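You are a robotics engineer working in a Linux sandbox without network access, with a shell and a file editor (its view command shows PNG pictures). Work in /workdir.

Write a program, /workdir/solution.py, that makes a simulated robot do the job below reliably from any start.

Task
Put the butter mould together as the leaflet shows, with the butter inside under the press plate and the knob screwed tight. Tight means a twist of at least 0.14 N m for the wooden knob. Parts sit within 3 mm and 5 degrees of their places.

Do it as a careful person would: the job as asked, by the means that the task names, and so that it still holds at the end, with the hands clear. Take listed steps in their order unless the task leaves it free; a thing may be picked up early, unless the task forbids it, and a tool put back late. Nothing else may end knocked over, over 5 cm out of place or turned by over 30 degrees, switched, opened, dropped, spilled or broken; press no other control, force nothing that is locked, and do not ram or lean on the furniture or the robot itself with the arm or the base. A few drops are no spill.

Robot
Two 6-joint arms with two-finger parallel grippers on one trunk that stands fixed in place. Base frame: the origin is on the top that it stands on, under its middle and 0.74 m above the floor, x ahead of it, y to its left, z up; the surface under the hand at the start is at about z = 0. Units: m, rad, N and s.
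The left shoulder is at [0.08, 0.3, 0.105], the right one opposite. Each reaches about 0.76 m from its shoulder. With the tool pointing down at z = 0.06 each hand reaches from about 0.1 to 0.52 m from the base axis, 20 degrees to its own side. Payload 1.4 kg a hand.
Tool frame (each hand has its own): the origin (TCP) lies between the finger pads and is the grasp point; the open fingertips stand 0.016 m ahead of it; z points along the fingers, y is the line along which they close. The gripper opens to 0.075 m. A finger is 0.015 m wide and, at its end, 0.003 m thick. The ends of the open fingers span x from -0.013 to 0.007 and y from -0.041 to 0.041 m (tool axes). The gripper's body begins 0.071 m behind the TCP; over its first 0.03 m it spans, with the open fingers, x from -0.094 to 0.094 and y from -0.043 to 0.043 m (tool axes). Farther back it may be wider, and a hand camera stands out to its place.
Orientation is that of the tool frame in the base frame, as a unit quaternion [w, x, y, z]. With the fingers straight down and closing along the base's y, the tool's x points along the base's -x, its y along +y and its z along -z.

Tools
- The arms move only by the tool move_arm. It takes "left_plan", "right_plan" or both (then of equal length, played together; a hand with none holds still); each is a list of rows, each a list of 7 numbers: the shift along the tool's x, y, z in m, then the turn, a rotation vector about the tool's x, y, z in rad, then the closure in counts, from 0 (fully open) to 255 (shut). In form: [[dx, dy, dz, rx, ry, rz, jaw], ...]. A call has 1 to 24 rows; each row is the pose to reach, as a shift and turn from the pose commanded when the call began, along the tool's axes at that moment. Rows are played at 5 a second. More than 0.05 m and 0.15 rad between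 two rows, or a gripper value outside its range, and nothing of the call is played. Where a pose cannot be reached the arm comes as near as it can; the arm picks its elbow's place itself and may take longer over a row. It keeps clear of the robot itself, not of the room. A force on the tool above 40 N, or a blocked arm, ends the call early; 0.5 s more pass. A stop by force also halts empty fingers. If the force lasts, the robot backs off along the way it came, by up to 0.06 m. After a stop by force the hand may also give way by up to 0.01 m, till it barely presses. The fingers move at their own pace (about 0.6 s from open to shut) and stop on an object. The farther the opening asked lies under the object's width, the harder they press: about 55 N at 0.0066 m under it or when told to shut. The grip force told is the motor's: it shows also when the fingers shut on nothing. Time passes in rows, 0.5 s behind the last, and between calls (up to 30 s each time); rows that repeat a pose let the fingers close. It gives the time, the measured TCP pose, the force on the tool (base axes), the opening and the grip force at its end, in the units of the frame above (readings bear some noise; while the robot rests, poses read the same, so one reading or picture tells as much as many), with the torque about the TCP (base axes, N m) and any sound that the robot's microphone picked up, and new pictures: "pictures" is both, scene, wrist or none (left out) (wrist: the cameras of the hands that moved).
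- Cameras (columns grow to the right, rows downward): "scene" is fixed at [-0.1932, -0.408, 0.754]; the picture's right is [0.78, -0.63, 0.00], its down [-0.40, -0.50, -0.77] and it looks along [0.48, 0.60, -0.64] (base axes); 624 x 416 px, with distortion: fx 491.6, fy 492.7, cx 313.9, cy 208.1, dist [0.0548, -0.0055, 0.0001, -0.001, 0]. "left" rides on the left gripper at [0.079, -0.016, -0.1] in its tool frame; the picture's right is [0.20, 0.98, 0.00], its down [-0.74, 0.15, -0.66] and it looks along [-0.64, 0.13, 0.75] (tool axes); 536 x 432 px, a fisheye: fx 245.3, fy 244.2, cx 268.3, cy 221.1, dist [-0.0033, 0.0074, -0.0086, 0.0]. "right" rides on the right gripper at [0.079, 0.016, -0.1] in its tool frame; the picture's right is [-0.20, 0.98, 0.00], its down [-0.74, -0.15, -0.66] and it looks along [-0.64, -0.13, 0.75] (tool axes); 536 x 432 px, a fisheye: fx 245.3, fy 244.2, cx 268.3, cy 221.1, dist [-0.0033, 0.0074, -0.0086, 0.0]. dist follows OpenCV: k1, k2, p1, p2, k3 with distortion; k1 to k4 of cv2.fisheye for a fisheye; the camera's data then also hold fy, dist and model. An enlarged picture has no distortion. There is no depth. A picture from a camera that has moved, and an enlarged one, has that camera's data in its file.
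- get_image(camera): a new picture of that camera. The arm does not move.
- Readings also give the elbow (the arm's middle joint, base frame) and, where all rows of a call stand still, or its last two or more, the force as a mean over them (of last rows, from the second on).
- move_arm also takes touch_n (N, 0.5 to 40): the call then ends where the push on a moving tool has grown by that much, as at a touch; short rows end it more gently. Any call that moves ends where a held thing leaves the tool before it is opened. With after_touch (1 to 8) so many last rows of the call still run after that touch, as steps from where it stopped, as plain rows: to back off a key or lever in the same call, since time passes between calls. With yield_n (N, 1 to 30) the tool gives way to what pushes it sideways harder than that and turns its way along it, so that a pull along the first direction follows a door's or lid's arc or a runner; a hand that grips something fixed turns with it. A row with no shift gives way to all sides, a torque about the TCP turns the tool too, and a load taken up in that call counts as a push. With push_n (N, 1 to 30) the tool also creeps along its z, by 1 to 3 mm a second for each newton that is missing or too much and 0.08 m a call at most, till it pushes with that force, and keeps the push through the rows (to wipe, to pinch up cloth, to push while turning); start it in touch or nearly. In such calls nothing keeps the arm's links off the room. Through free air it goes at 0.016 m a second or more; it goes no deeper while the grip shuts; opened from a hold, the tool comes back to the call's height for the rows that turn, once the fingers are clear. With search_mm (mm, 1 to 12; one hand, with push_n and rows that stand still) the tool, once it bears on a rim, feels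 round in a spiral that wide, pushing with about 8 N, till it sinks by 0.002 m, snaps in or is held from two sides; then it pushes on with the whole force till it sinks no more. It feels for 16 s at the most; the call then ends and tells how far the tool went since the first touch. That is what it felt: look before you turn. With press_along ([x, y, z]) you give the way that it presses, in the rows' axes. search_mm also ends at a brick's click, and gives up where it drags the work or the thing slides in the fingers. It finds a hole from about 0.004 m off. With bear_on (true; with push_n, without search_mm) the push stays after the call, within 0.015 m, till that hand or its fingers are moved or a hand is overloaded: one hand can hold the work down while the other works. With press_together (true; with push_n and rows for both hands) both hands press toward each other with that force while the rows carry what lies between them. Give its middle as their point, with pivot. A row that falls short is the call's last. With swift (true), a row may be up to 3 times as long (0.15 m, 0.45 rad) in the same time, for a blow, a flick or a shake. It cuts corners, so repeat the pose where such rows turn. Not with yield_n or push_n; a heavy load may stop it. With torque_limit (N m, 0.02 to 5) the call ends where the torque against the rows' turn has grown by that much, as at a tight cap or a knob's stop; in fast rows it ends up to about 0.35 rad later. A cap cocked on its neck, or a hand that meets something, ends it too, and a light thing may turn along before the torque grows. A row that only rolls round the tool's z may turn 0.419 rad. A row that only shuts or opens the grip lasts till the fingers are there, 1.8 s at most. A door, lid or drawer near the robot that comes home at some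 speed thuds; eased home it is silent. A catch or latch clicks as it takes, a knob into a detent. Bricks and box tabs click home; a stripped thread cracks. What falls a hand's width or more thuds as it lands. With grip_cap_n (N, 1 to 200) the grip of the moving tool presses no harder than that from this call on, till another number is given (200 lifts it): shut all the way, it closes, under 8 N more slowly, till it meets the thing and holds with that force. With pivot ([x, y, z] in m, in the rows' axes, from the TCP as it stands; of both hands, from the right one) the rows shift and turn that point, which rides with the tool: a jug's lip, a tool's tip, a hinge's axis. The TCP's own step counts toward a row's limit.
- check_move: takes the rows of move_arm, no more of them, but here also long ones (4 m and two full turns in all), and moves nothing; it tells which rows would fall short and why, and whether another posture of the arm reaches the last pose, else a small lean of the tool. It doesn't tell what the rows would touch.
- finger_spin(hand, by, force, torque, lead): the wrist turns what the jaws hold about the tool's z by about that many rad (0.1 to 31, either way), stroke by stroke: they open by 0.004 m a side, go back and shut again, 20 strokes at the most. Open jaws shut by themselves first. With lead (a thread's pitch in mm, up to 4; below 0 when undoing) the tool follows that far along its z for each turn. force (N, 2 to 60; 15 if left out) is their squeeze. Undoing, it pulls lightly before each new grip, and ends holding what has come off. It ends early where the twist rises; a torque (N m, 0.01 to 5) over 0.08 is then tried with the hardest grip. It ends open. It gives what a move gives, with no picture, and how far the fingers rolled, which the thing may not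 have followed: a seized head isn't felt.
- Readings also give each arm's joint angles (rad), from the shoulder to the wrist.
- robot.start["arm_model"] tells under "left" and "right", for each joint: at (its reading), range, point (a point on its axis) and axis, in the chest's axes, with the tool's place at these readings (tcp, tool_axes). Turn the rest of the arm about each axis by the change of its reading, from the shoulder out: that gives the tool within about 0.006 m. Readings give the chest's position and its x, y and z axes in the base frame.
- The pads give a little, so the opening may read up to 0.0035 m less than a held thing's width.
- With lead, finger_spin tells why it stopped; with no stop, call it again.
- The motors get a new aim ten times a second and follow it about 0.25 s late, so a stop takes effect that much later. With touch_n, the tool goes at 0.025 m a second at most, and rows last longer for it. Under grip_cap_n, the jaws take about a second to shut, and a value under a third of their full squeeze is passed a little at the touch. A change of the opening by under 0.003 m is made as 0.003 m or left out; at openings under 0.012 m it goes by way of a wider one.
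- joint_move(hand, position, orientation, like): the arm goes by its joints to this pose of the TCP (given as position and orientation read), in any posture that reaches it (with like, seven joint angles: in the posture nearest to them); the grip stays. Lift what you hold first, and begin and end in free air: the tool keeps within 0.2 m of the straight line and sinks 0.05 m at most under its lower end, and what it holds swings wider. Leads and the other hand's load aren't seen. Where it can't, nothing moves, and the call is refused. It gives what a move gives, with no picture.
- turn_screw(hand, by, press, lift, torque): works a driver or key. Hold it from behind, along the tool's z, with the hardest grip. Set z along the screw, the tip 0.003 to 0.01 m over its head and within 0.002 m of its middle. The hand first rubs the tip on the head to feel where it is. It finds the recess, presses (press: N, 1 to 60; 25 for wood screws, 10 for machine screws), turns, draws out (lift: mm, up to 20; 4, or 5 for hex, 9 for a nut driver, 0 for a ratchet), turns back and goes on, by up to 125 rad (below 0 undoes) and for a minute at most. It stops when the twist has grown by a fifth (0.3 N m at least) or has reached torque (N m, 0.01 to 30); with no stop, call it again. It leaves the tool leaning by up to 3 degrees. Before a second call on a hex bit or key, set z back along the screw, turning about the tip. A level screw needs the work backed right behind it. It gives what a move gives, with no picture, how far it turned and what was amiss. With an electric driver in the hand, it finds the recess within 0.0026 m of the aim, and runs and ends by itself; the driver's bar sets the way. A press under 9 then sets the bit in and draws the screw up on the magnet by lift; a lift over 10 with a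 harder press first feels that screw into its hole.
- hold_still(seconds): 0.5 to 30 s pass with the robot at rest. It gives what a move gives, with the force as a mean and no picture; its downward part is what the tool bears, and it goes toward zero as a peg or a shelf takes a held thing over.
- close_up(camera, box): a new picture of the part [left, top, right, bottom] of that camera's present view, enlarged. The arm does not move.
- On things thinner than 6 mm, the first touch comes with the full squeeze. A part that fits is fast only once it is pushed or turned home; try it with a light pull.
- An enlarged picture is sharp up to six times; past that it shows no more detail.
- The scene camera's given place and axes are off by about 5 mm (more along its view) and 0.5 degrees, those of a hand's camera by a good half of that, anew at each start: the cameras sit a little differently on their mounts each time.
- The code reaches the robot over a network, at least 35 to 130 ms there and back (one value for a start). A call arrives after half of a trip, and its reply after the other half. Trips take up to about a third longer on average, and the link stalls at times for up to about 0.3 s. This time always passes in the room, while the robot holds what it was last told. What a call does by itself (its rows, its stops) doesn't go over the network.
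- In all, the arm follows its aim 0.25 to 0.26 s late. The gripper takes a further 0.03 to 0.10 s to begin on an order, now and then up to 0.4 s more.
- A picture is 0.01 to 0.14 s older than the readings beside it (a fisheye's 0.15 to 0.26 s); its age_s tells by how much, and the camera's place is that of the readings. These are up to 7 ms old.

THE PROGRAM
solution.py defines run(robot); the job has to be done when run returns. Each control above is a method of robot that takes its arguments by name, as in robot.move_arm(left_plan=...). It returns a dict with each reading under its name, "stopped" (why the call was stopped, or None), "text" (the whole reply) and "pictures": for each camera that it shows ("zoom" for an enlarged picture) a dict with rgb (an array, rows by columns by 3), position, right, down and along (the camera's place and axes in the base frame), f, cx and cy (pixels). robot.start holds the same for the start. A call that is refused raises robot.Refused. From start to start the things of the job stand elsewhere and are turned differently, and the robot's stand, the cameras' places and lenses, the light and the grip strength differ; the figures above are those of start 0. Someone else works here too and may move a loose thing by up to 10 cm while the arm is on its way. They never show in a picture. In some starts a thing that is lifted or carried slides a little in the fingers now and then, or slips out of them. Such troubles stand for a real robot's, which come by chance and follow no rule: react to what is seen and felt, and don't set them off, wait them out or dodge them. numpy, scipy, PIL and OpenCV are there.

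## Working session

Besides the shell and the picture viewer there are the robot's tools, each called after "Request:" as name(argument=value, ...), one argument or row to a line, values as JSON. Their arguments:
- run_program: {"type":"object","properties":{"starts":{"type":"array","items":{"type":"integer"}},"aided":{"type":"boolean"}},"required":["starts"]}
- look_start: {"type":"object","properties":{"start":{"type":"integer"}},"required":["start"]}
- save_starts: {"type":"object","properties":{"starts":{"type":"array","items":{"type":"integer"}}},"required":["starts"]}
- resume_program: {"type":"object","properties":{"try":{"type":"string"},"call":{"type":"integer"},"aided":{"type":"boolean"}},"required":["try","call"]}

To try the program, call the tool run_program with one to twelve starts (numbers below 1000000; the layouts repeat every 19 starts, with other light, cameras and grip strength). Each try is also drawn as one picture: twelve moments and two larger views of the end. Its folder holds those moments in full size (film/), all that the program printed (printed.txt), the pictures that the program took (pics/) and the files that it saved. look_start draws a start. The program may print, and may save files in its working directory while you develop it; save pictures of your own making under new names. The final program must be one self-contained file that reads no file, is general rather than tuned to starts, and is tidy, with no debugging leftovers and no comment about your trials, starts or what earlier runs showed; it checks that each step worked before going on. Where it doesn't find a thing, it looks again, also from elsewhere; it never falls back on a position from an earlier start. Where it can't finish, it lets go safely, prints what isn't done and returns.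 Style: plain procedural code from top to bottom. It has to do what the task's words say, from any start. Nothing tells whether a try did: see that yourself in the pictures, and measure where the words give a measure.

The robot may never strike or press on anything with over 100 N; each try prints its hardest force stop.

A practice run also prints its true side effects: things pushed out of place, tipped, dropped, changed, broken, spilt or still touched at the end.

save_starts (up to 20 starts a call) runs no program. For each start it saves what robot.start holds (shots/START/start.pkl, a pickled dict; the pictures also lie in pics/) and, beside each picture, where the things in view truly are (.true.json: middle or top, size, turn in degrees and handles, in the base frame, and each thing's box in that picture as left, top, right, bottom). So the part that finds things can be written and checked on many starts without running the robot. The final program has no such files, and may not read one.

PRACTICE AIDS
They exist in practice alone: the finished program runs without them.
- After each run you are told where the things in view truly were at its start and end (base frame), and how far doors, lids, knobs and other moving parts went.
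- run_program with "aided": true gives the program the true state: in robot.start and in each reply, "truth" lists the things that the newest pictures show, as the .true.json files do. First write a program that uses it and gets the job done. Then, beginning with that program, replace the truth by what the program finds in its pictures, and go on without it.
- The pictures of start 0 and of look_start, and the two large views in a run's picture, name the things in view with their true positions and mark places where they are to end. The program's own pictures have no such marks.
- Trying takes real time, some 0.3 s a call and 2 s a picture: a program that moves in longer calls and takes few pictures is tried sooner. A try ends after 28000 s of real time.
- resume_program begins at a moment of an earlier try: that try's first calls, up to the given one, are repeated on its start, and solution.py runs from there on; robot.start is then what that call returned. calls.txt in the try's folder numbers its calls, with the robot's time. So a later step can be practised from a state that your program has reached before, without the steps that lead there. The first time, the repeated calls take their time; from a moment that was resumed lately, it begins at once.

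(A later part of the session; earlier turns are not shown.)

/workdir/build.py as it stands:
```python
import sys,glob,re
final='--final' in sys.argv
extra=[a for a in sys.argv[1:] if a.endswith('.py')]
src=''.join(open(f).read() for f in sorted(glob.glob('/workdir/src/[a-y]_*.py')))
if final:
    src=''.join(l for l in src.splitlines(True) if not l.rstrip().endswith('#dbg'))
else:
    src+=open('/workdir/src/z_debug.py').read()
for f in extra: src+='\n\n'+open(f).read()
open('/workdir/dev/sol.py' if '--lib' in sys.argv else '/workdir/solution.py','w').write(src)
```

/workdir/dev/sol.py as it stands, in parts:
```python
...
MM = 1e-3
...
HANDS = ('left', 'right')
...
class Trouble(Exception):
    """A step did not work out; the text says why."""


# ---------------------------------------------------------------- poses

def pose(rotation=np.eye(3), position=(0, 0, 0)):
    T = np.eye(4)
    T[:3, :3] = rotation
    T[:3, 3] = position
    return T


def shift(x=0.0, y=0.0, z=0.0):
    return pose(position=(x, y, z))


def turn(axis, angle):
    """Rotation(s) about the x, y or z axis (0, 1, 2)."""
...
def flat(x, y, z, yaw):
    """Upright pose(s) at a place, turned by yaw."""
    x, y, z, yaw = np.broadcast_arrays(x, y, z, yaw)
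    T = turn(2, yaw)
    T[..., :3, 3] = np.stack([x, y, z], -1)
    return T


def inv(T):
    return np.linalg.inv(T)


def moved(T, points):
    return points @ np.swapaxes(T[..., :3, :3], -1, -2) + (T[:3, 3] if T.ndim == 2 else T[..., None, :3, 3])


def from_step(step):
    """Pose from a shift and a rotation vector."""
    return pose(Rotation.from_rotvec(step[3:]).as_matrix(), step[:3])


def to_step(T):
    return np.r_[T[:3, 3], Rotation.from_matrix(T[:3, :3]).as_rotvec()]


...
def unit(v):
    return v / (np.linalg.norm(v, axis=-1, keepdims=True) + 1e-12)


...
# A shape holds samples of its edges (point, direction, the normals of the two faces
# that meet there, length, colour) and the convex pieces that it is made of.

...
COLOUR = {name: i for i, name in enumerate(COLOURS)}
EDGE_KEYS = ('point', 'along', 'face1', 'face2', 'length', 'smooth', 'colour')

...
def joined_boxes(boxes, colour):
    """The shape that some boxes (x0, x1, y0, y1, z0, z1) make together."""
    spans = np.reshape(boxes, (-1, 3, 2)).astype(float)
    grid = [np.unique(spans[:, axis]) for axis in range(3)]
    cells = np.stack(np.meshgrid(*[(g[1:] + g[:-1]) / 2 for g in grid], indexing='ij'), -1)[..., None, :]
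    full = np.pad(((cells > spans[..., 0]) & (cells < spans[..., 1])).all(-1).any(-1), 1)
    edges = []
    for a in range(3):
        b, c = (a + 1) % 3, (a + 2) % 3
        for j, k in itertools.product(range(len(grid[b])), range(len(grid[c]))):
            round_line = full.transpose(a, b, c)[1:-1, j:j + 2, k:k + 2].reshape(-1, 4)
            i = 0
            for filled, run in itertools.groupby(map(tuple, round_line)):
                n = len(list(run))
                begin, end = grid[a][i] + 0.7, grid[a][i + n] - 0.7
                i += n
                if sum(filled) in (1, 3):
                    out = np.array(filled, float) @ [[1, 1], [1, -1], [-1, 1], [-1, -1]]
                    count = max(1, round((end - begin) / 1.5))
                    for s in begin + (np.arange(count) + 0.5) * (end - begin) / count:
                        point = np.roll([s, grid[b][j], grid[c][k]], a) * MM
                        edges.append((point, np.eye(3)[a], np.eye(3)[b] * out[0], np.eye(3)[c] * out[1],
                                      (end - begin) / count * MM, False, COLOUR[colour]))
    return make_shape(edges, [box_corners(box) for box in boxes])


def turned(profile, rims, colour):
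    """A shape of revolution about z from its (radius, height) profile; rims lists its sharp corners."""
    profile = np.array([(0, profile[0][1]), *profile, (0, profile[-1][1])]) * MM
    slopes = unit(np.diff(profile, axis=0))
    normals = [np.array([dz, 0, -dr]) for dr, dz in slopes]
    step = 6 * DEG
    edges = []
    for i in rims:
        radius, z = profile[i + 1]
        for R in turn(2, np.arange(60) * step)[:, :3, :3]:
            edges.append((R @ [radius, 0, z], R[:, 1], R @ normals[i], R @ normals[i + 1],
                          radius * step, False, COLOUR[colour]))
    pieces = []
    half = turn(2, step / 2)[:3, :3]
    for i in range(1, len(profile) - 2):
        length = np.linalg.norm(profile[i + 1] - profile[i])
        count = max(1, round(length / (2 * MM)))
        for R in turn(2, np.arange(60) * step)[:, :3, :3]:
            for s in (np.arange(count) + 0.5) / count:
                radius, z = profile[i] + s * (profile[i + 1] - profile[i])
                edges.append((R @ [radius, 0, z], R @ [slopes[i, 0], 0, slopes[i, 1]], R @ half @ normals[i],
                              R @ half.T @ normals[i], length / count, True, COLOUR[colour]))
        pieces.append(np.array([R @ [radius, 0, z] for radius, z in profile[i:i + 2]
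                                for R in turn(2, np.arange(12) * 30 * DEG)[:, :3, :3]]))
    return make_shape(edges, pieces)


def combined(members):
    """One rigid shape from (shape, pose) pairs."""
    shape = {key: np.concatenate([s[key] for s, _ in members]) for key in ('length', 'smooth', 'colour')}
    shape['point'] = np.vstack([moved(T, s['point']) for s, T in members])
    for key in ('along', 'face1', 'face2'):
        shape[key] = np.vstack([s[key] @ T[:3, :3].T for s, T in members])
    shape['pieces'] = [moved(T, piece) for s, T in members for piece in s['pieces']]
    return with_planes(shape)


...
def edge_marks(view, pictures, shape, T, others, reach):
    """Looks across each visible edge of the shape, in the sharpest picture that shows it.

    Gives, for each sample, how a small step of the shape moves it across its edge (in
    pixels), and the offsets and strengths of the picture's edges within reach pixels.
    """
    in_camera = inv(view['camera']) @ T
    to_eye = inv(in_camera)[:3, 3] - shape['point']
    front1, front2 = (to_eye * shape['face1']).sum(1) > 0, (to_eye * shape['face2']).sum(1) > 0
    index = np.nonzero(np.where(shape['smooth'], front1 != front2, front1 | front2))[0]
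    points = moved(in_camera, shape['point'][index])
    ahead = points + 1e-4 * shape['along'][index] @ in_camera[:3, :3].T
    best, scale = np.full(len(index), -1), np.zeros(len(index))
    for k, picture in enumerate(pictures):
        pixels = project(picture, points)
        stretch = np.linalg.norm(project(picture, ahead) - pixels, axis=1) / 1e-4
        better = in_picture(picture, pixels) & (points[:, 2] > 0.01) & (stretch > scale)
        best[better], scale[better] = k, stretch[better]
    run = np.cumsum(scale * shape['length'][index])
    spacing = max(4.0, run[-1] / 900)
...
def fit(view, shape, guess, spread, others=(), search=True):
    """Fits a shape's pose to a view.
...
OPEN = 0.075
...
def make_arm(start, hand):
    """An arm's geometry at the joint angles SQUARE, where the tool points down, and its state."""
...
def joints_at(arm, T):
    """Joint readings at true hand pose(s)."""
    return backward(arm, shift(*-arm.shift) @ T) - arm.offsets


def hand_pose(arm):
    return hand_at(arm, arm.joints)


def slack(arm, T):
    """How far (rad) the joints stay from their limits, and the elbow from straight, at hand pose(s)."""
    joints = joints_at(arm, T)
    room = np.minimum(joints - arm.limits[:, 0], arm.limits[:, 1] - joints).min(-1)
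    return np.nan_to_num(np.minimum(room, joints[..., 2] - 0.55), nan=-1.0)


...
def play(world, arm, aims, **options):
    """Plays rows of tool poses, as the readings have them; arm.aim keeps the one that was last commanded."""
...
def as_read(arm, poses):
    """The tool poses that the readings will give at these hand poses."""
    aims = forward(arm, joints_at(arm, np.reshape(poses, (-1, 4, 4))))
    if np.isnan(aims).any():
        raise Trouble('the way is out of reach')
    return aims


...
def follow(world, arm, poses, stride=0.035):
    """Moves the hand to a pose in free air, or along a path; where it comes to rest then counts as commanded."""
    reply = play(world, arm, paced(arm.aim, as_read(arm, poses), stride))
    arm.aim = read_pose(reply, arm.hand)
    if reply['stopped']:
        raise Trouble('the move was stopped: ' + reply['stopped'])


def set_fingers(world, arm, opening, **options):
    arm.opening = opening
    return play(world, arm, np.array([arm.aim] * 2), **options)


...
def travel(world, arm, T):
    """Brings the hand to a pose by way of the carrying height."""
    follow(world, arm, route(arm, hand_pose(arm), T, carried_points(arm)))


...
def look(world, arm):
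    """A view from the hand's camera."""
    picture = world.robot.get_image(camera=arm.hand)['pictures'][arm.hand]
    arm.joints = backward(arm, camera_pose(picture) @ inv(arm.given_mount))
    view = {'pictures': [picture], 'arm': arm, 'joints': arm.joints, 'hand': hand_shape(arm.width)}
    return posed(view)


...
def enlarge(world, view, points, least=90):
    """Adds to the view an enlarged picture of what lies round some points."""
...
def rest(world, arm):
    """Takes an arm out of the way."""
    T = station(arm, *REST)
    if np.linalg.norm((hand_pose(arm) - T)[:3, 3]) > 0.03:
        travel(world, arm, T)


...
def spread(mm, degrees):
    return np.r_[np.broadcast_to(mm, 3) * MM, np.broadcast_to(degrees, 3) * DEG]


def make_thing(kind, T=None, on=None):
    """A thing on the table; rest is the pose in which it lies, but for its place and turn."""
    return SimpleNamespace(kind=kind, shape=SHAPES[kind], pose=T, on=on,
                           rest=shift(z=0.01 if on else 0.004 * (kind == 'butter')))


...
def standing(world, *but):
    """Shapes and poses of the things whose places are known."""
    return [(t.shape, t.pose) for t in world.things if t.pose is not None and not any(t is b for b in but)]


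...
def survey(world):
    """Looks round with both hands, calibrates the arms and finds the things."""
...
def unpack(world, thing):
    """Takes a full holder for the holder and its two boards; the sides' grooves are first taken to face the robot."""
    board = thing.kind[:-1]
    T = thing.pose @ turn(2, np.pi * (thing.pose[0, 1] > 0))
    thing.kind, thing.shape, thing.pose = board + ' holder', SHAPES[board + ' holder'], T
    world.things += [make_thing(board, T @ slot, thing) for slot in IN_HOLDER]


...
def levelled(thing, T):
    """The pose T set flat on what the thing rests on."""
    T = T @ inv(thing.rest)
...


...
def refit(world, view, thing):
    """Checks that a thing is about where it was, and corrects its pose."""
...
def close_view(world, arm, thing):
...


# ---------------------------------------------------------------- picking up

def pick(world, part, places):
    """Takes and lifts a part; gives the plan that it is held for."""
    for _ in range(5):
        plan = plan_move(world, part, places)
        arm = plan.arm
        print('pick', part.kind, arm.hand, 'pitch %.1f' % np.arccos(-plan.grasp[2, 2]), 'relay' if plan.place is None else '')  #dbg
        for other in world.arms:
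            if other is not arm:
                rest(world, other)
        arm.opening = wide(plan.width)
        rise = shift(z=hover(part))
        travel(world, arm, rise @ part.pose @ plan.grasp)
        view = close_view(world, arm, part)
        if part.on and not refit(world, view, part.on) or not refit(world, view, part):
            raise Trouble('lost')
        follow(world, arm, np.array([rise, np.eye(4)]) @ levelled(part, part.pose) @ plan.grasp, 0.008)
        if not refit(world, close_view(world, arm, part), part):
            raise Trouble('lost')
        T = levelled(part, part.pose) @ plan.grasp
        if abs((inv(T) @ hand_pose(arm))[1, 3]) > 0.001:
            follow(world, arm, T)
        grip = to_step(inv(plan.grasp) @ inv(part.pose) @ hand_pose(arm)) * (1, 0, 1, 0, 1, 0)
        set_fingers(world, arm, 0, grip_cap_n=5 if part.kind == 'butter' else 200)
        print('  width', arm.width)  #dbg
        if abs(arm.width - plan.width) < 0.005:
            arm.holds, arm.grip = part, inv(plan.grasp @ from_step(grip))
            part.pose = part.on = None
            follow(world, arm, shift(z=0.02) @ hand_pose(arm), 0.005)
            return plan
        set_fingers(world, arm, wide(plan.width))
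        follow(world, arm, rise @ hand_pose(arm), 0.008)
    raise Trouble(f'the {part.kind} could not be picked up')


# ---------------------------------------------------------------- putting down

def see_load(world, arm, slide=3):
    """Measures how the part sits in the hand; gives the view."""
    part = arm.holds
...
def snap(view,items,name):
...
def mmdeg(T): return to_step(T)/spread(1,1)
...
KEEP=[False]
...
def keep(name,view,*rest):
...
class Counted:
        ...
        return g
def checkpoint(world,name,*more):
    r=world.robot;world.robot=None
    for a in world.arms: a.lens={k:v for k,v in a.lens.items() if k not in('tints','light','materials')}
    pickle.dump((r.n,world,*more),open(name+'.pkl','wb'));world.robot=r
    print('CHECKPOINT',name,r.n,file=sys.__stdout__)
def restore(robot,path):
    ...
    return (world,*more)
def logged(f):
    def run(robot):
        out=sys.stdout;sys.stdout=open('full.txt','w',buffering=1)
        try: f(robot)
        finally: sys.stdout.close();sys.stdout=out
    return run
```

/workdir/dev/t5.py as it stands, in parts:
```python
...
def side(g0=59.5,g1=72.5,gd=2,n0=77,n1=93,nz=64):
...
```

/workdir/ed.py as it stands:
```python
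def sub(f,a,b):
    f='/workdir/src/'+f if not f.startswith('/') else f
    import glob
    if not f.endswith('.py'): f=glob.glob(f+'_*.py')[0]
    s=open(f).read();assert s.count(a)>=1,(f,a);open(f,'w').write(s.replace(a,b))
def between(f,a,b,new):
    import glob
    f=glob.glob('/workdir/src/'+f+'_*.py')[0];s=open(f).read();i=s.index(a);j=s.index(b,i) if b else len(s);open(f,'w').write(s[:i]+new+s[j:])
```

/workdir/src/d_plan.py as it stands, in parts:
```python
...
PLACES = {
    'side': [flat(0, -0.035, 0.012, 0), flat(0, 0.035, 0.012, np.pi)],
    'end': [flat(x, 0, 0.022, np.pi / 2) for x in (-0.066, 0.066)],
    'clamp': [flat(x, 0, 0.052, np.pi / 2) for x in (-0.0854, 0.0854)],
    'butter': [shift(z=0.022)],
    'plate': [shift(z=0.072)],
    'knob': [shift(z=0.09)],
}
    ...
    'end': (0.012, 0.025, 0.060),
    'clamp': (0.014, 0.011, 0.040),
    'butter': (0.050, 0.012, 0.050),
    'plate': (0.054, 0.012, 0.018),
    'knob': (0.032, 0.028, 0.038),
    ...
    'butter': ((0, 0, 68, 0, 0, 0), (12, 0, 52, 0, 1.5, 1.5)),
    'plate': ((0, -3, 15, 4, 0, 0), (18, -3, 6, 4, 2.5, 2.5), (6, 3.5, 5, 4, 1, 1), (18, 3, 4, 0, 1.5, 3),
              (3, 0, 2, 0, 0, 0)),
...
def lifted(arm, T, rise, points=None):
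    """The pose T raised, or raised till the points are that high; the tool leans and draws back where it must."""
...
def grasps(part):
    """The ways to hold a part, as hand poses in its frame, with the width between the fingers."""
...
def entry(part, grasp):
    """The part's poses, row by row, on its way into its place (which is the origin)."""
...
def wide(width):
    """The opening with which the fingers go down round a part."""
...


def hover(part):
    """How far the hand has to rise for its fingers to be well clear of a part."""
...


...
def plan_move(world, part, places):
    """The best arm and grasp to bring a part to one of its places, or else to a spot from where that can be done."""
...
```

```bash
cd /workdir; d=$(ls -d runs/* | tail -1); echo $d; cat $d/full.txt | cut -c1-200
```

```text
runs/018_start8
10 cmd 80.5 got 81.2 None [-0.05, 0.1, -0.02] [(' base', 0.011, -179.0), ('plate', 0.088, 1.0), (' knob', 0.111, -154.0)] []
11 cmd 76.8 got 77.5 None [-0.11, 0.1, 0.02]  []
12 cmd 73.1 got 74.0 None [-0.04, 0.08, 0.0] [(' base', 0.011, -179.0), ('plate', 0.087, 1.0), (' knob', 0.111, -161.0)] []
13 cmd 69.4 got 70.2 None [-0.05, 0.08, 0.0]  []
14 cmd 65.6 got 66.7 None [-0.02, 0.08, 0.02] [(' base', 0.011, -179.0), ('plate', 0.088, 1.0), (' knob', 0.111, -169.0)] []
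15 cmd 61.9 got 62.7 None [-0.04, 0.09, 0.01]  []
16 cmd 58.2 got 58.8 None [-0.06, 0.09, 0.02] [(' base', 0.011, -179.0), ('plate', 0.088, 0.0), (' knob', 0.111, -176.0)] []
17 cmd 54.5 got 55.3 None [0.0, 0.14, 0.04]  []
18 cmd 50.7 got 51.8 None [-0.07, 0.07, 0.02] [(' base', 0.011, -179.0), ('plate', 0.088, 0.0), (' knob', 0.111, 177.0)] []
19 cmd 47.0 got 48.3 None [-0.05, 0.08, 0.02]  []
20 cmd 43.3 got 44.9 None [-0.05, 0.07, 0.12] [(' base', 0.011, -179.0), ('plate', 0.088, 0.0), (' knob', 0.111, 170.0)] []
21 cmd 39.6 got 41.0 None [0.0, 0.13, 0.18]  []
22 cmd 35.8 got 37.5 None [-0.04, 0.1, 0.14] [(' base', 0.011, -179.0), ('plate', 0.088, 0.0), (' knob', 0.111, 162.0)] []
23 cmd 32.1 got 34.2 None [-0.02, 0.08, 0.19]  []
24 cmd 28.4 got 30.5 None [-0.06, 0.03, 0.23] [(' base', 0.011, -179.0), ('plate', 0.088, 0.0), (' knob', 0.111, 155.0)] []
25 cmd 24.7 got 26.8 None [-0.04, 0.09, 0.25]  []
26 cmd 20.9 got 24.7 None [0.04, 0.04, 0.46] [(' base', 0.011, -179.0), ('plate', 0.088, -1.0), (' knob', 0.111, 151.0)] []
27 cmd 17.2 got 22.3 None [-0.01, 0.02, 0.71]  []
28 cmd 13.5 got 19.8 None [-0.01, 0.06, 0.89] [(' base', 0.011, -179.0), ('plate', 0.088, -1.0), (' knob', 0.111, 150.0)] []
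29 cmd 9.8 got 16.1 None [0.04, 0.07, 0.85]  []
30 cmd 6.0 got 11.5 None [0.03, 0.07, 0.69] [(' base', 0.011, 180.0), ('plate', 0.088, -2.0), (' knob', 0.111, 150.0)] []
31 cmd 2.3 got 6.9 None [-0.01, 0.04, 0.6]  []
32 cmd -1.4 got 2.4 None [0.07, 0.07, 0.45] [(' base', 0.011, 180.0), ('plate', 0.088, -2.0), (' knob', 0.111, 150.0)] []
33 cmd -5.1 got -2.0 None [0.01, 0.01, 0.28]  []
34 cmd -8.9 got -5.5 None [0.01, -0.01, 0.41] [(' base', 0.011, 180.0), ('plate', 0.088, -2.0), (' knob', 0.111, 150.0)] []
35 cmd -12.6 got -8.2 None [0.03, 0.0, 0.61]  []
36 cmd -16.3 got -10.2 None [0.0, 0.0, 0.87] [(' base', 0.011, 180.0), ('plate', 0.088, -2.0), (' knob', 0.111, 150.0)] []
37 cmd -20.0 got -13.9 None [0.02, -0.02, 0.92]  []
38 cmd -23.8 got -18.1 None [0.03, 0.01, 0.82] [(' base', 0.011, 175.0), ('plate', 0.088, -6.0), (' knob', 0.111, 145.0)] []
39 cmd -27.5 got -21.9 None [0.01, 0.01, 0.79]  []
40 cmd -31.2 got -25.9 None [0.03, -0.02, 0.79] [(' base', 0.011, 174.0), ('plate', 0.088, -7.0), (' knob', 0.111, 144.0)] []
41 cmd -34.9 got -28.6 None [-0.01, 0.02, 0.92]  []
42 cmd -38.6 got -33.4 None [0.03, 0.03, 0.74] [(' base', 0.011, 167.0), ('plate', 0.088, -15.0), (' knob', 0.111, 137.0)] []
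43 cmd -42.4 got -37.3 None [-0.05, 0.0, 0.7]  []
44 cmd -46.1 got -40.7 None [0.03, 0.01, 0.71] [(' base', 0.011, 160.0), ('plate', 0.088, -21.0), (' knob', 0.111, 130.0)] []
45 cmd -49.8 got -45.0 None [0.02, 0.0, 0.67]  []
46 cmd -53.5 got -48.8 None [-0.01, -0.04, 0.57] [(' base', 0.011, 160.0), ('plate', 0.088, -22.0), (' knob', 0.111, 130.0)] []
47 cmd -57.3 got -54.5 None [0.02, -0.05, 0.24]  []
```

```bash
cd /workdir
python3 - <<'EOF'
from ed import *
# rounded edges
sub('a',"EDGE_KEYS = ('point', 'along', 'face1', 'face2', 'length', 'smooth', 'colour')","EDGE_KEYS = ('point', 'along', 'face1', 'face2', 'length', 'smooth', 'colour', 'radius')\nRADII = {'wood': 0.0, 'walnut': 0.0, 'slate': 0.0, 'white': 0.0, 'black': 0.0, 'yellow': 2.0}")
sub('a',"(end - begin) / count * MM, False, COLOUR[colour]))","(end - begin) / count * MM, False, COLOUR[colour],\n                                      RADII[colour] * MM * (sum(filled) == 1)))")
sub('a',"radius * step, False, COLOUR[colour]))","radius * step, False, COLOUR[colour], 0))")
sub('a',"length / count, True, COLOUR[colour]))","length / count, True, COLOUR[colour], 0))")
sub('a',"for key in ('length', 'smooth', 'colour')}","for key in EDGE_KEYS[4:]}")
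sub('a',"that meet there, length, colour)","that meet there, length, colour, the radius it is rounded to)")
sub('b',"""    front1, front2 = (to_eye * shape['face1']).sum(1) > 0, (to_eye * shape['face2']).sum(1) > 0
    index = np.nonzero(np.where(shape['smooth'], front1 != front2, front1 | front2))[0]
    points = moved(in_camera, shape['point'][index])
""","""    facing1, facing2 = (to_eye * shape['face1']).sum(1), (to_eye * shape['face2']).sum(1)
    front1, front2 = facing1 > 0, facing2 > 0
    index = np.nonzero(np.where(shape['smooth'], front1 != front2, front1 | front2))[0]
    bulge = unit(shape['face1'] * abs(facing2)[:, None] + shape['face2'] * abs(facing1)[:, None])
    rounded = shape['point'] + shape['radius'][:, None] * (bulge - shape['face1'] - shape['face2'])
    points = moved(in_camera, rounded[index])
""")
sub('d',"'knob': [shift(z=0.09)]","'knob': [shift(z=0.092)]")
sub('d',"'clamp': (0.014, 0.011, 0.040)","'clamp': (0.014, 0.013, 0.040)")
sub('d',"'plate': (0.054, 0.012, 0.018)","'plate': (0.054, 0.011, 0.018)")
between('d',"    'plate': ((0, -3, 15","LEGS =","""    'plate': ((0, -3, 15, 4, 0, 0), (24, -3, 5, 4, 3, 3), (6, 5, 4, 4, 1, 1), (24, 4.5, 2, 0, 1.5, 3.5),
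              (3, 0, 2, 0, 0, 0)),
    'knob': ((0, 0, 17, 0, 0, 0), (18, 0, 4, 0, 2, 2), (2, 0, 4, 0, 0, 0)),
}

# In mm over its place: a part that lies lower than the first height has found its way in.
# It is then lowered to the second one, and let go.
HEIGHTS = {'side': (4, -5), 'end': (55.5, -5), 'clamp': (3, -4), 'butter': (58, 23), 'plate': (7.5, 2), 'knob': (10.3, 4)}
""")
between('g','# ---------------------------------------------------------------- picking up',None,'''# ---------------------------------------------------------------- picking up

def in_plane(T):
    """The share of a small step in the tool frame that a part can make between the fingers."""
    return from_step(to_step(T) * (1, 0, 1, 0, 1, 0))


def pick(world, part, places):
    """Takes and lifts a part; gives the plan that it is held for."""
    plan = plan_move(world, part, places)
    arm = plan.arm
    print('pick', part.kind, arm.hand, 'pitch %.1f' % np.arccos(-plan.grasp[2, 2]), 'relay' if plan.place is None else '')  #dbg
    for other in world.arms:
        if other is not arm:
            rest(world, other)
    arm.opening = wide(plan.width)
    rise = shift(z=hover(part))
    travel(world, arm, rise @ part.pose @ plan.grasp)
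    view = close_view(world, arm, part)
    if part.on and not refit(world, view, part.on) or not refit(world, view, part):
        raise Lost(part)
    follow(world, arm, np.array([rise, np.eye(4)]) @ part.pose @ plan.grasp, 0.008)
    if not refit(world, close_view(world, arm, part), part):
        raise Lost(part)
    T = part.pose @ plan.grasp
    if abs((inv(T) @ hand_pose(arm))[1, 3]) > 0.001:
        follow(world, arm, T)
    grip = in_plane(inv(hand_pose(arm)) @ T) @ inv(plan.grasp)
    set_fingers(world, arm, 0, grip_cap_n=5 if part.kind == 'butter' else 200)
    print('  width', arm.width)  #dbg
    if abs(arm.width - plan.width) > 0.005:
        set_fingers(world, arm, wide(plan.width))
        follow(world, arm, rise @ hand_pose(arm), 0.008)
        raise Trouble(f'the fingers missed the {part.kind}')
    arm.holds, arm.grasp, arm.grip = part, plan.grasp, grip
    part.pose = part.on = None
    follow(world, arm, shift(z=0.02) @ hand_pose(arm), 0.005)
    return plan


# ---------------------------------------------------------------- putting down

def see_load(world, arm):
    """Measures how the part sits in the hand; gives the view."""
    part = arm.holds
    view = look(world, arm)
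    hand = hand_pose(arm)
    guess = hand @ in_plane(arm.grip @ arm.grasp) @ inv(arm.grasp)
    points = moved(guess, part.shape['point'])
    reach = moved(arm.grip, part.shape['point'])[:, 0]
    enlarge(world, view, points[reach > reach.max() - 0.02], 130)
    enlarge(world, view, points[reach > 0], 220)
    across = abs(arm.grip[1, :3]) > 0.7
    keep('load', view, part.kind, guess, standing(world))  #dbg
    found = fit(view, part.shape, guess, spread(np.where(across, 0.5, 3), np.where(across, 3, 0.3)), standing(world))
    print('  load %.2f' % found['match'], mmdeg(inv(hand) @ found['pose'] @ arm.grasp), end='')  #dbg
    arm.grip = inv(hand) @ found['pose']
    view['screens'].append((part.shape, found['pose']))
    return view


def see_mould(world, view, others):
    """Corrects the mould's pose from a view."""
    mould = world.mould
    found = fit(view, mould.shape, levelled(mould, mould.pose), spread((2.5, 2.5, 1.5), (0.5, 0.5, 1)), others)
    print(' mould %.2f' % found['match'], end='')  #dbg
    if found['match'] < 0.3:
        raise Lost(mould)
    mould.pose = found['pose']


def see_work(world, arm, place):
    """Measures the held part and the mould in one view; gives the part's pose against its place."""
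    view = see_load(world, arm)
    see_mould(world, view, standing(world, world.mould))
    off = inv(world.mould.pose @ place) @ hand_pose(arm) @ arm.grip
    print(' off', mmdeg(off), true_height(world, arm.holds, place))  #dbg
    keep('work', view, arm.holds.kind, world.mould.shape, world.mould.pose, place, world.robot.truth)  #dbg
    snap(dict(view, screens=view['screens'][:1]), [view['screens'][1], (world.mould.shape, world.mould.pose)], 'work_' + arm.holds.kind)  #dbg
    return off


def line_up(world, arm, place, start):
    """Brings the held part to the start of its way in, by sight."""
    corners = arm.holds.shape['corners']
    for attempt in range(3):
        off = see_work(world, arm, place)
        if attempt == 2 or attempt and abs(moved(off, corners) - moved(start, corners)).max() < 0.004:
            return
        follow(world, arm, world.mould.pose @ place @ start @ inv(arm.grip), 0.005)


def proud(part, off):
    """How high (mm) the highest corner of a part stands over its place."""
    corners = part.shape['corners']
    return (moved(off, corners) - corners)[:, 2].max() / MM


def sink(world, arm, place, top, bottom):
    """Lowers a part that is in its guides, with a slight shake."""
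    rows = np.arange(1, 19)
    heights = np.interp(rows, (0, 15), (top, bottom))
    way = flat(MM * np.sin(rows * np.pi / 2), 1.3 * MM * np.sin(rows * np.pi / 3), heights, 0)
    play(world, arm, as_read(arm, world.mould.pose @ place @ way @ inv(arm.grip)))


def let_go(world, arm, room):
    """Opens the fingers by this much and lifts them off the part."""
    part = arm.holds
    part.pose = hand_pose(arm) @ arm.grip
    set_fingers(world, arm, min(OPEN, arm.width + room))
    arm.holds = None
    rises = np.linspace(0.01, hover(part) + 0.004, 4)
    follow(world, arm, np.array([lifted(arm, hand_pose(arm), rise) for rise in rises]), 0.006)


def insert(world, plan):
    """Feels the held part into its place, and lets go of it."""
    arm, place = plan.arm, plan.place
    part = arm.holds
    way = entry(part, plan.grasp)
    found_way, bottom = HEIGHTS[part.kind]
    travel(world, arm, shift(z=0.005) @ world.mould.pose @ place @ way[0] @ inv(arm.grip))
    for aside in (0, 0, 1, -1, 0, 1.5, -1.5):
        line_up(world, arm, place, way[0])
        play(world, arm, as_read(arm, world.mould.pose @ place @ shift(y=aside * MM) @ way[1:] @ inv(arm.grip)))
        off = see_work(world, arm, place)
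        print('TRIAL', part.kind, proud(part, off) < found_way, '%.1f' % proud(part, off), mmdeg(off), true_height(world, part, place))  #dbg
        if proud(part, off) < found_way:
            if way[-1, 2, 3] > (bottom + 1) * MM:
                sink(world, arm, place, way[-1, 2, 3], bottom * MM)
            let_go(world, arm, 0.006 if part.kind == 'clamp' else 0.01)
            return
        follow(world, arm, shift(z=way[0, 2, 3] + 0.002 - off[2, 3]) @ hand_pose(arm), 0.005)
    raise Trouble(f'the {part.kind} does not go into its place')


def set_down(world, plan):
    arm = plan.arm
    travel(world, arm, shift(z=0.015) @ plan.spot @ inv(arm.grip))
    see_load(world, arm)
    follow(world, arm, np.array([shift(z=0.006), shift(z=-0.002)]) @ plan.spot @ inv(arm.grip), 0.002)
    part = arm.holds
    let_go(world, arm, 0.014)
    part.rest = np.eye(4)
    part.pose = levelled(part, part.pose)


def inspect(world, arm, part, place):
    """Measures a part that has been let go; gives its pose against its place."""
    part.pose = world.mould.pose @ place
    view = close_view(world, arm, part)
    enlarge(world, view, part.pose[:3, 3], 250)
    see_mould(world, view, standing(world, world.mould))
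    found = fit(view, part.shape, world.mould.pose @ place, spread((2, 1.5, 3), (1, 2, 0.7)), standing(world, part))
    part.pose = found['pose']
    off = inv(world.mould.pose @ place) @ part.pose
    print('\\nINSPECT', part.kind, '%.2f' % found['match'], found['count'], '%.1f' % proud(part, off), mmdeg(off), true_height(world, part, place))  #dbg
    keep('insp', view, part.kind, world.mould.shape, world.mould.pose, place, world.robot.truth)  #dbg
    snap(view, [(part.shape, part.pose), (world.mould.shape, world.mould.pose)], 'insp_' + part.kind)  #dbg
    return off


def join(world, part, place):
    """Makes a part that is in its place a piece of the mould."""
    world.things.remove(part)
    world.mould.shape = combined([(world.mould.shape, np.eye(4)), (part.shape, place)])


# ---------------------------------------------------------------- screwing the knob on

PITCH = 0.00125
TWIST = 0.3  # N m: well over what counts as tight, and well under what turns the mould on the table


def longest_stroke(world, knob):
    """The arm, and the hand's poses against the knob, that turn it clockwise by the most at a time."""
    best = (0, None, None)
    grasp_poses = grasps(knob)[0]
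    angles = np.arange(0, 4 * np.pi, 0.13)
    for arm, grasp in itertools.product(world.arms, grasp_poses[abs(grasp_poses[:, 1, 1] - 1) < 1e-6]):
        poses = turn(2, -angles) @ grasp
        room = slack(arm, flat(*knob.pose[:2, 3], world.mould.pose[2, 3] + 0.102, 0) @ poses)
        for fine, run in itertools.groupby(range(len(poses)), lambda i: room[i] > 0.05):
            run = list(run)[:25]
            worth = fine * len(run) * (1 - 0.5 * np.arccos(-grasp[2, 2]))
            if worth > best[0]:
                best = (worth, arm, poses[run])
    if best[0] < 4:
        raise Trouble('neither hand can turn the knob')
    return best[1:]


def screw(world, knob, place):
    """Turns the knob down its stud, stroke by stroke, till it is tight."""
    arm, stroke = longest_stroke(world, knob)
    print('stroke', arm.hand, len(stroke), np.arccos(-stroke[0, 2, 2]))  #dbg
    for other in world.arms:
        if other is not arm:
            rest(world, other)
    arm.opening = 0.05
    middle = len(stroke) // 2
    travel(world, arm, lifted(arm, flat(*knob.pose[:3, 3], 0) @ stroke[middle], hover(knob)))
    height = inspect(world, arm, knob, shift(z=0.008) @ place)[2, 3] + 0.008
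    seat = flat(*knob.pose[:2, 3], (world.mould.pose @ place)[2, 3], 0)
    follow(world, arm, shift(z=height) @ seat @ stroke[middle], 0.008)
    at, stops = middle, 0
    for _ in range(round(110 / (0.13 * len(stroke)))):
        poses = shift(z=height) @ seat @ stroke
        follow(world, arm, poses[at::-1])
        set_fingers(world, arm, 0, grip_cap_n=35)
        if abs(arm.width - 0.031) > 0.005:
            raise Lost(knob)
        if stops:
            poses = np.vstack([between(arm, a, b, 0.045) for a, b in zip(poses[:6], poses[1:])])
        reply = play(world, arm, as_read(arm, shift(z=-0.002) @ poses[1:]), torque_limit=TWIST)
        at = np.argmin(abs(joints_at(arm, seat @ stroke)[:, 5] - arm.joints[5]))
        set_fingers(world, arm, 0.05)
        height = max(0, height - at * 0.13 / (2 * np.pi) * PITCH)
        stops = stops + 1 if reply['stopped'] and 'torque' in reply['stopped'] else 0
        print('  turned', at, stops, '%.1f' % (height / MM), reply[arm.hand + '_ft_torque'])  #dbg
        if stops == 2:
            break
    follow(world, arm, np.array([lifted(arm, hand_pose(arm), rise) for rise in (0.015, 0.03, hover(knob))]), 0.006)
    if proud(knob, inspect(world, arm, knob, place)) > 3 or stops < 2:
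        raise Trouble('the knob is not tight')


# ---------------------------------------------------------------- the job

def turns_of(kind, place):
    """The poses in which a part fills its place."""
    return [place @ turn(2, angle) for angle in np.arange(0, 2 * np.pi, {'side': 2, 'knob': 0.125}.get(kind, 1) * np.pi)]


def fit_part(world, kind, places):
    """Takes a part of this kind a step toward one of the places; gives those that are left."""
    part = next(t for t in world.things if t.kind == kind)
    plan = pick(world, part, [T for place in places for T in turns_of(kind, place)])
    if plan.place is None:
        set_down(world, plan)
        return places
    insert(world, plan)
    if kind == 'knob':
        screw(world, part, plan.place)
    off = inspect(world, plan.arm, part, plan.place) if kind != 'knob' else np.eye(4)
    join(world, part, plan.place @ shift(*off[:2, 3]))
    if kind == 'plate':
        world.places['knob'] = [shift(*(plan.place @ off)[:2, 3]) @ PLACES['knob'][0]]
    return [T for T in places if np.linalg.norm((T - plan.place)[:3, 3]) > 0.01]


def begin(robot):
    world = SimpleNamespace(robot=robot, arms=[make_arm(robot.start, hand) for hand in HANDS], things=[], places=dict(PLACES))
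    survey(world)
    world.mould = world.things[0]
    world.extent = [t.pose[:2, 3] for t in world.things] + [arm.points[0, :2] for arm in world.arms]
    for thing in list(world.things):
        if thing.kind in ('sides', 'ends'):
            unpack(world, thing)
        if thing.kind == 'butter':
            world.things.append(make_thing('dish', shift(z=-0.004) @ thing.pose))
    return world


def assemble(world):
    for kind in PLACES:
        while world.places[kind]:
            checkpoint(world, kind + str(len(world.places[kind])), quiet=True)  #dbg
            world.places[kind] = fit_part(world, kind, world.places[kind])
''')
sub('a','''    """A step did not work out; the text says why."""
''','''    """A step did not work out; the text says why."""


class Lost(Trouble):
    """A thing is not where it was taken to be."""
''')
sub('z',"def checkpoint(world,name,*more):","def checkpoint(world,name,*more,quiet=False):")
sub('z',"print('CHECKPOINT',name,r.n,file=sys.__stdout__)","print('CHECKPOINT',name,r.n,file=sys.stdout if quiet else sys.__stdout__)")
sub('z',"def logged(f):","""def true_height(world,part,place):
    P=world.mould.pose@place;z=place[2,3]
    return [('true %.0f'%((t['foot_top_z'][0]-z)*1e3),t.get('tilt')) for t in world.robot.truth if part.kind in t['name'] and 'holder' not in t['name'] and 'dish' not in t['name'] and np.linalg.norm(t['centre'][:2]-P[:2,3])<.025]
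def logged(f):""")
EOF
cat > dev/x_stats.py <<'EOF'
@logged
def run(robot):
    KEEP[0]=True
    world=begin(Counted(robot))
    try:
        assemble(world)
        for arm in world.arms: rest(world,arm)
        print('DONE',file=sys.__stdout__)
    except Trouble as e:
        msg=(type(e).__name__,str(e)[:110] if not isinstance(e,Lost) else e.args[0].kind,[a.holds.kind for a in world.arms if a.holds])
        print('FAIL',*msg,file=sys.__stdout__);print('FAIL',*msg)
        checkpoint(world,'fail')
EOF
python3 build.py dev/x_stats.py
```

```text
(no output)
```

Request:
run_program(
  starts=[0,3,5,6,7,9],
  aided=true,
)

```text
start 0: the program did not end by itself; ended at 55 s after 34 calls; force stops 0; side effects: none; picture: runs/019_start0/film.png
truly, at the start (base frame, m): mould base middle [0.387, 0.336, 0.011], turned 26.0 degrees; mould side middle [0.215, 0.617, 0.045], turned 66.0 degrees; mould end middle [0.447, 0.556, 0.04], turned -102.0 degrees; mould clamp middle [0.165, 0.265, 0.02], turned -169.0 degrees; mould side middle [0.269, 0.592, 0.045], turned 66.0 degrees; mould end middle [0.435, 0.497, 0.04], turned -102.0 degrees; mould clamp middle [0.536, -0.099, 0.02], turned -16.0 degrees; butter block middle [0.44, 0.036, 0.029], turned -90.0 degrees; press plate middle [0.373, -0.167, 0.016], turned 59.0 degrees; wooden knob middle [0.139, -0.062, 0.019], turned -21.0 degrees; leaflet middle [0.644, 0.272, 0.133], turned -88.0 degrees; end holder middle [0.441, 0.526, 0.012], turned -102.0 degrees; butter dish middle [0.44, 0.036, 0.005], turned -90.0 degrees; side holder middle [0.242, 0.605, 0.012], turned -114.0 degrees
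truly, at the end (base frame, m): mould base middle [0.387, 0.336, 0.011], turned 26.0 degrees; mould end middle [0.447, 0.556, 0.04], turned -102.0 degrees; mould clamp middle [0.165, 0.265, 0.02], turned -169.0 degrees; mould side middle [0.269, 0.592, 0.045], turned 66.0 degrees; mould end middle [0.435, 0.497, 0.04], turned -102.0 degrees; mould clamp middle [0.536, -0.099, 0.02], turned -16.0 degrees; butter block middle [0.44, 0.036, 0.029], turned -90.0 degrees; press plate middle [0.373, -0.167, 0.016], turned 59.0 degrees; wooden knob middle [0.139, -0.062, 0.019], turned -21.0 degrees; side holder middle [0.242, 0.605, 0.012], turned -114.0 degrees; end holder middle [0.441, 0.526, 0.012], turned -102.0 degrees

start 3: the program ran to its end; ended at 197 s after 114 calls; force stops 0; side effects: none; picture: runs/019_start3/film.png
truly, at the start (base frame, m): mould base middle [0.348, 0.376, 0.011], turned 175.0 degrees; mould side middle [0.262, 0.634, 0.045], turned 76.0 degrees; mould end middle [0.504, 0.566, 0.04], turned -100.0 degrees; mould clamp middle [0.347, 0.233, 0.02], turned 22.0 degrees; mould side middle [0.32, 0.62, 0.045], turned 76.0 degrees; mould end middle [0.494, 0.507, 0.04], turned -100.0 degrees; mould clamp middle [0.259, 0.198, 0.02], turned -132.0 degrees; butter block middle [0.401, 0.013, 0.029], turned -78.0 degrees; press plate middle [0.178, 0.024, 0.016], turned -8.0 degrees; wooden knob middle [0.512, 0.278, 0.019], turned -9.0 degrees; leaflet middle [0.657, 0.238, 0.133], turned -88.0 degrees; end holder middle [0.499, 0.537, 0.012], turned -100.0 degrees; butter dish middle [0.401, 0.013, 0.005], turned -78.0 degrees; side holder middle [0.291, 0.627, 0.012], turned -104.0 degrees
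truly, at the end (base frame, m): mould base middle [0.348, 0.376, 0.011], turned 175.0 degrees; mould side middle [0.351, 0.41, 0.047], turned 175.0 degrees; mould end middle [0.504, 0.566, 0.04], turned -100.0 degrees; mould side middle [0.346, 0.341, 0.047], turned -5.0 degrees; mould end middle [0.494, 0.507, 0.04], turned -100.0 degrees; mould clamp middle [0.259, 0.198, 0.02], turned -132.0 degrees; butter block middle [0.401, 0.013, 0.029], turned -78.0 degrees; press plate middle [0.178, 0.024, 0.016], turned -8.0 degrees; wooden knob middle [0.512, 0.278, 0.019], turned -9.0 degrees; end holder middle [0.499, 0.537, 0.012], turned -100.0 degrees; side holder middle [0.291, 0.627, 0.012], turned -104.0 degrees; scrubbing brush middle [0.71, 0.773, 0.042], turned -96.0 degrees; leaflet middle [0.657, 0.238, 0.133], turned -88.0 degrees
FAIL Lost end []
CHECKPOINT fail 114

start 5: the program ran to its end; ended at 460 s after 282 calls; force stops 0; side effects: bm clamp is still touched; picture: runs/019_start5/film.png
truly, at the start (base frame, m): mould base middle [0.277, 0.307, 0.011], turned -157.0 degrees; mould side middle [0.193, 0.583, 0.045], turned 116.0 degrees; mould end middle [0.402, 0.558, 0.04], turned -55.0 degrees; mould clamp middle [0.164, 0.116, 0.02], turned 78.0 degrees; mould side middle [0.247, 0.609, 0.045], turned 116.0 degrees; mould end middle [0.436, 0.509, 0.04], turned -55.0 degrees; mould clamp middle [0.315, 0.109, 0.02], turned 128.0 degrees; butter block middle [0.45, 0.036, 0.029], turned -91.0 degrees; press plate middle [0.139, -0.089, 0.016], turned 15.0 degrees; wooden knob middle [0.324, -0.098, 0.019], turned 43.0 degrees; leaflet middle [0.639, 0.325, 0.133], turned -93.0 degrees; end holder middle [0.419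, 0.534, 0.012], turned -55.0 degrees; butter dish middle [0.45, 0.036, 0.005], turned -91.0 degrees; side holder middle [0.22, 0.596, 0.012], turned -64.0 degrees
truly, at the end (base frame, m): mould base middle [0.276, 0.308, 0.011], turned -157.0 degrees; mould side middle [0.263, 0.34, 0.047], turned -157.0 degrees; mould end middle [0.215, 0.283, 0.052], turned -158.0 degrees; mould clamp middle [0.355, 0.341, 0.072], turned 22.0 degrees; mould side middle [0.29, 0.275, 0.047], turned 22.0 degrees; mould end middle [0.337, 0.334, 0.052], turned -158.0 degrees; mould clamp middle [0.19, 0.274, 0.114], turned 24.0 degrees; butter block middle [0.45, 0.036, 0.029], turned -91.0 degrees; press plate middle [0.139, -0.089, 0.016], turned 15.0 degrees; wooden knob middle [0.324, -0.098, 0.019], turned 43.0 degrees; side holder middle [0.22, 0.596, 0.012], turned -64.0 degrees; end holder middle [0.419, 0.534, 0.012], turned -55.0 degrees; butter dish middle [0.45, 0.036, 0.005], turned -91.0 degrees; leaflet middle [0.639, 0.325, 0.133], turned -93.0 degrees
FAIL Trouble the clamp does not go into its place ['clamp']
CHECKPOINT fail 282

start 6: the program ran to its end; ended at 696 s after 406 calls; force stops 0; side effects: none; picture: runs/019_start6/film.png
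truly, at the start (base frame, m): mould base middle [0.239, 0.212, 0.011], turned 81.0 degrees; mould side middle [0.167, 0.479, 0.045], turned 106.0 degrees; mould end middle [0.447, 0.378, 0.04], turned -115.0 degrees; mould clamp middle [0.336, -0.039, 0.02], turned -163.0 degrees; mould side middle [0.225, 0.495, 0.045], turned 106.0 degrees; mould end middle [0.422, 0.323, 0.04], turned -115.0 degrees; mould clamp middle [0.455, -0.149, 0.02], turned 48.0 degrees; butter block middle [0.482, 0.026, 0.029], turned -88.0 degrees; press plate middle [0.222, -0.027, 0.016], turned -118.0 degrees; wooden knob middle [0.38, 0.121, 0.019], turned 100.0 degrees; end holder middle [0.434, 0.35, 0.012], turned -115.0 degrees; leaflet middle [0.66, 0.227, 0.133], turned -91.0 degrees; side holder middle [0.196, 0.487, 0.012], turned -74.0 degrees; butter dish middle [0.482, 0.026, 0.005], turned -88.0 degrees
truly, at the end (base frame, m): mould base middle [0.239, 0.212, 0.011], turned 81.0 degrees; mould side middle [0.204, 0.217, 0.047], turned -99.0 degrees; mould end middle [0.228, 0.145, 0.052], turned -99.0 degrees; mould clamp middle [0.225, 0.127, 0.072], turned -99.0 degrees; mould side middle [0.273, 0.206, 0.047], turned 81.0 degrees; mould end middle [0.249, 0.278, 0.052], turned -99.0 degrees; mould clamp middle [0.252, 0.296, 0.072], turned -99.0 degrees; butter block middle [0.235, 0.209, 0.047], turned -99.0 degrees; press plate middle [0.239, 0.212, 0.088], turned -100.0 degrees; wooden knob middle [0.239, 0.212, 0.111], turned 2.0 degrees; side holder middle [0.196, 0.487, 0.012], turned -74.0 degrees; end holder middle [0.434, 0.35, 0.012], turned -115.0 degrees
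DONE

start 7: the program ran to its end; ended at 196 s after 109 calls; force stops 0; side effects: none; picture: runs/019_start7/film.png
truly, at the start (base frame, m): mould base middle [0.356, 0.331, 0.011], turned 3.0 degrees; mould side middle [0.227, 0.528, 0.045], turned 117.0 degrees; mould end middle [0.449, 0.529, 0.04], turned -58.0 degrees; mould clamp middle [0.337, -0.133, 0.02], turned -51.0 degrees; mould side middle [0.281, 0.556, 0.045], turned 117.0 degrees; mould end middle [0.48, 0.478, 0.04], turned -58.0 degrees; mould clamp middle [0.327, 0.171, 0.02], turned -86.0 degrees; butter block middle [0.472, 0.057, 0.029], turned -85.0 degrees; press plate middle [0.327, -0.014, 0.016], turned -16.0 degrees; wooden knob middle [0.342, 0.063, 0.019], turned -174.0 degrees; side holder middle [0.254, 0.542, 0.012], turned -63.0 degrees; end holder middle [0.465, 0.503, 0.012], turned -58.0 degrees; butter dish middle [0.472, 0.057, 0.005], turned -85.0 degrees
truly, at the end (base frame, m): mould base middle [0.356, 0.331, 0.011], turned 3.0 degrees; mould side middle [0.358, 0.295, 0.047], turned 3.0 degrees; mould end middle [0.449, 0.529, 0.04], turned -58.0 degrees; mould clamp middle [0.337, -0.133, 0.02], turned -51.0 degrees; mould side middle [0.354, 0.366, 0.047], turned -177.0 degrees; mould end middle [0.48, 0.478, 0.04], turned -58.0 degrees; mould clamp middle [0.327, 0.171, 0.02], turned -86.0 degrees; butter block middle [0.472, 0.057, 0.029], turned -85.0 degrees; press plate middle [0.327, -0.014, 0.016], turned -16.0 degrees; wooden knob middle [0.342, 0.063, 0.019], turned -174.0 degrees; end holder middle [0.465, 0.503, 0.012], turned -58.0 degrees; side holder middle [0.254, 0.542, 0.012], turned -63.0 degrees; leaflet middle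 [0.657, 0.306, 0.133], turned -91.0 degrees; scrubbing brush middle [0.71, 0.773, 0.042], turned -96.0 degrees; butter dish middle [0.472, 0.057, 0.005], turned -85.0 degrees
FAIL Lost end []
CHECKPOINT fail 109

start 9: the program ran to its end; ended at 856 s after 555 calls; force stops 0; side effects: none; picture: runs/019_start9/film.png
truly, at the start (base frame, m): mould base middle [0.324, 0.031, 0.011], turned 82.0 degrees; mould side middle [0.217, 0.332, 0.045], turned 72.0 degrees; mould end middle [0.486, 0.261, 0.04], turned -90.0 degrees; mould clamp middle [0.256, -0.185, 0.02], turned -37.0 degrees; mould side middle [0.274, 0.313, 0.045], turned 72.0 degrees; mould end middle [0.485, 0.201, 0.04], turned -90.0 degrees; mould clamp middle [0.455, -0.034, 0.02], turned -174.0 degrees; butter block middle [0.418, -0.208, 0.029], turned -103.0 degrees; press plate middle [0.298, -0.361, 0.016], turned -12.0 degrees; wooden knob middle [0.413, -0.392, 0.019], turned 143.0 degrees; butter dish middle [0.418, -0.208, 0.005], turned -103.0 degrees; end holder middle [0.486, 0.231, 0.012], turned -90.0 degrees; side holder middle [0.245, 0.322, 0.012], turned -108.0 degrees; leaflet middle [0.623, -0.07, 0.133], turned -95.0 degrees; scrubbing brush middle [0.71, 0.473, 0.042], turned -96.0 degrees
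truly, at the end (base frame, m): mould base middle [0.324, 0.032, 0.011], turned 81.0 degrees; mould side middle [0.359, 0.026, 0.047], turned 81.0 degrees; mould end middle [0.334, 0.098, 0.052], turned -99.0 degrees; mould clamp middle [0.337, 0.116, 0.072], turned -99.0 degrees; mould side middle [0.29, 0.037, 0.047], turned -99.0 degrees; mould end middle [0.314, -0.035, 0.052], turned -98.0 degrees; mould clamp middle [0.311, -0.053, 0.072], turned 81.0 degrees; butter block middle [0.326, 0.03, 0.047], turned -98.0 degrees; press plate middle [0.325, 0.031, 0.088], turned 81.0 degrees; wooden knob middle [0.325, 0.031, 0.111], turned 64.0 degrees; side holder middle [0.245, 0.323, 0.012], turned -108.0 degrees; butter dish middle [0.418, -0.208, 0.005], turned -103.0 degrees; end holder middle [0.486, 0.232, 0.012], turned -90.0 degrees
DONE
```

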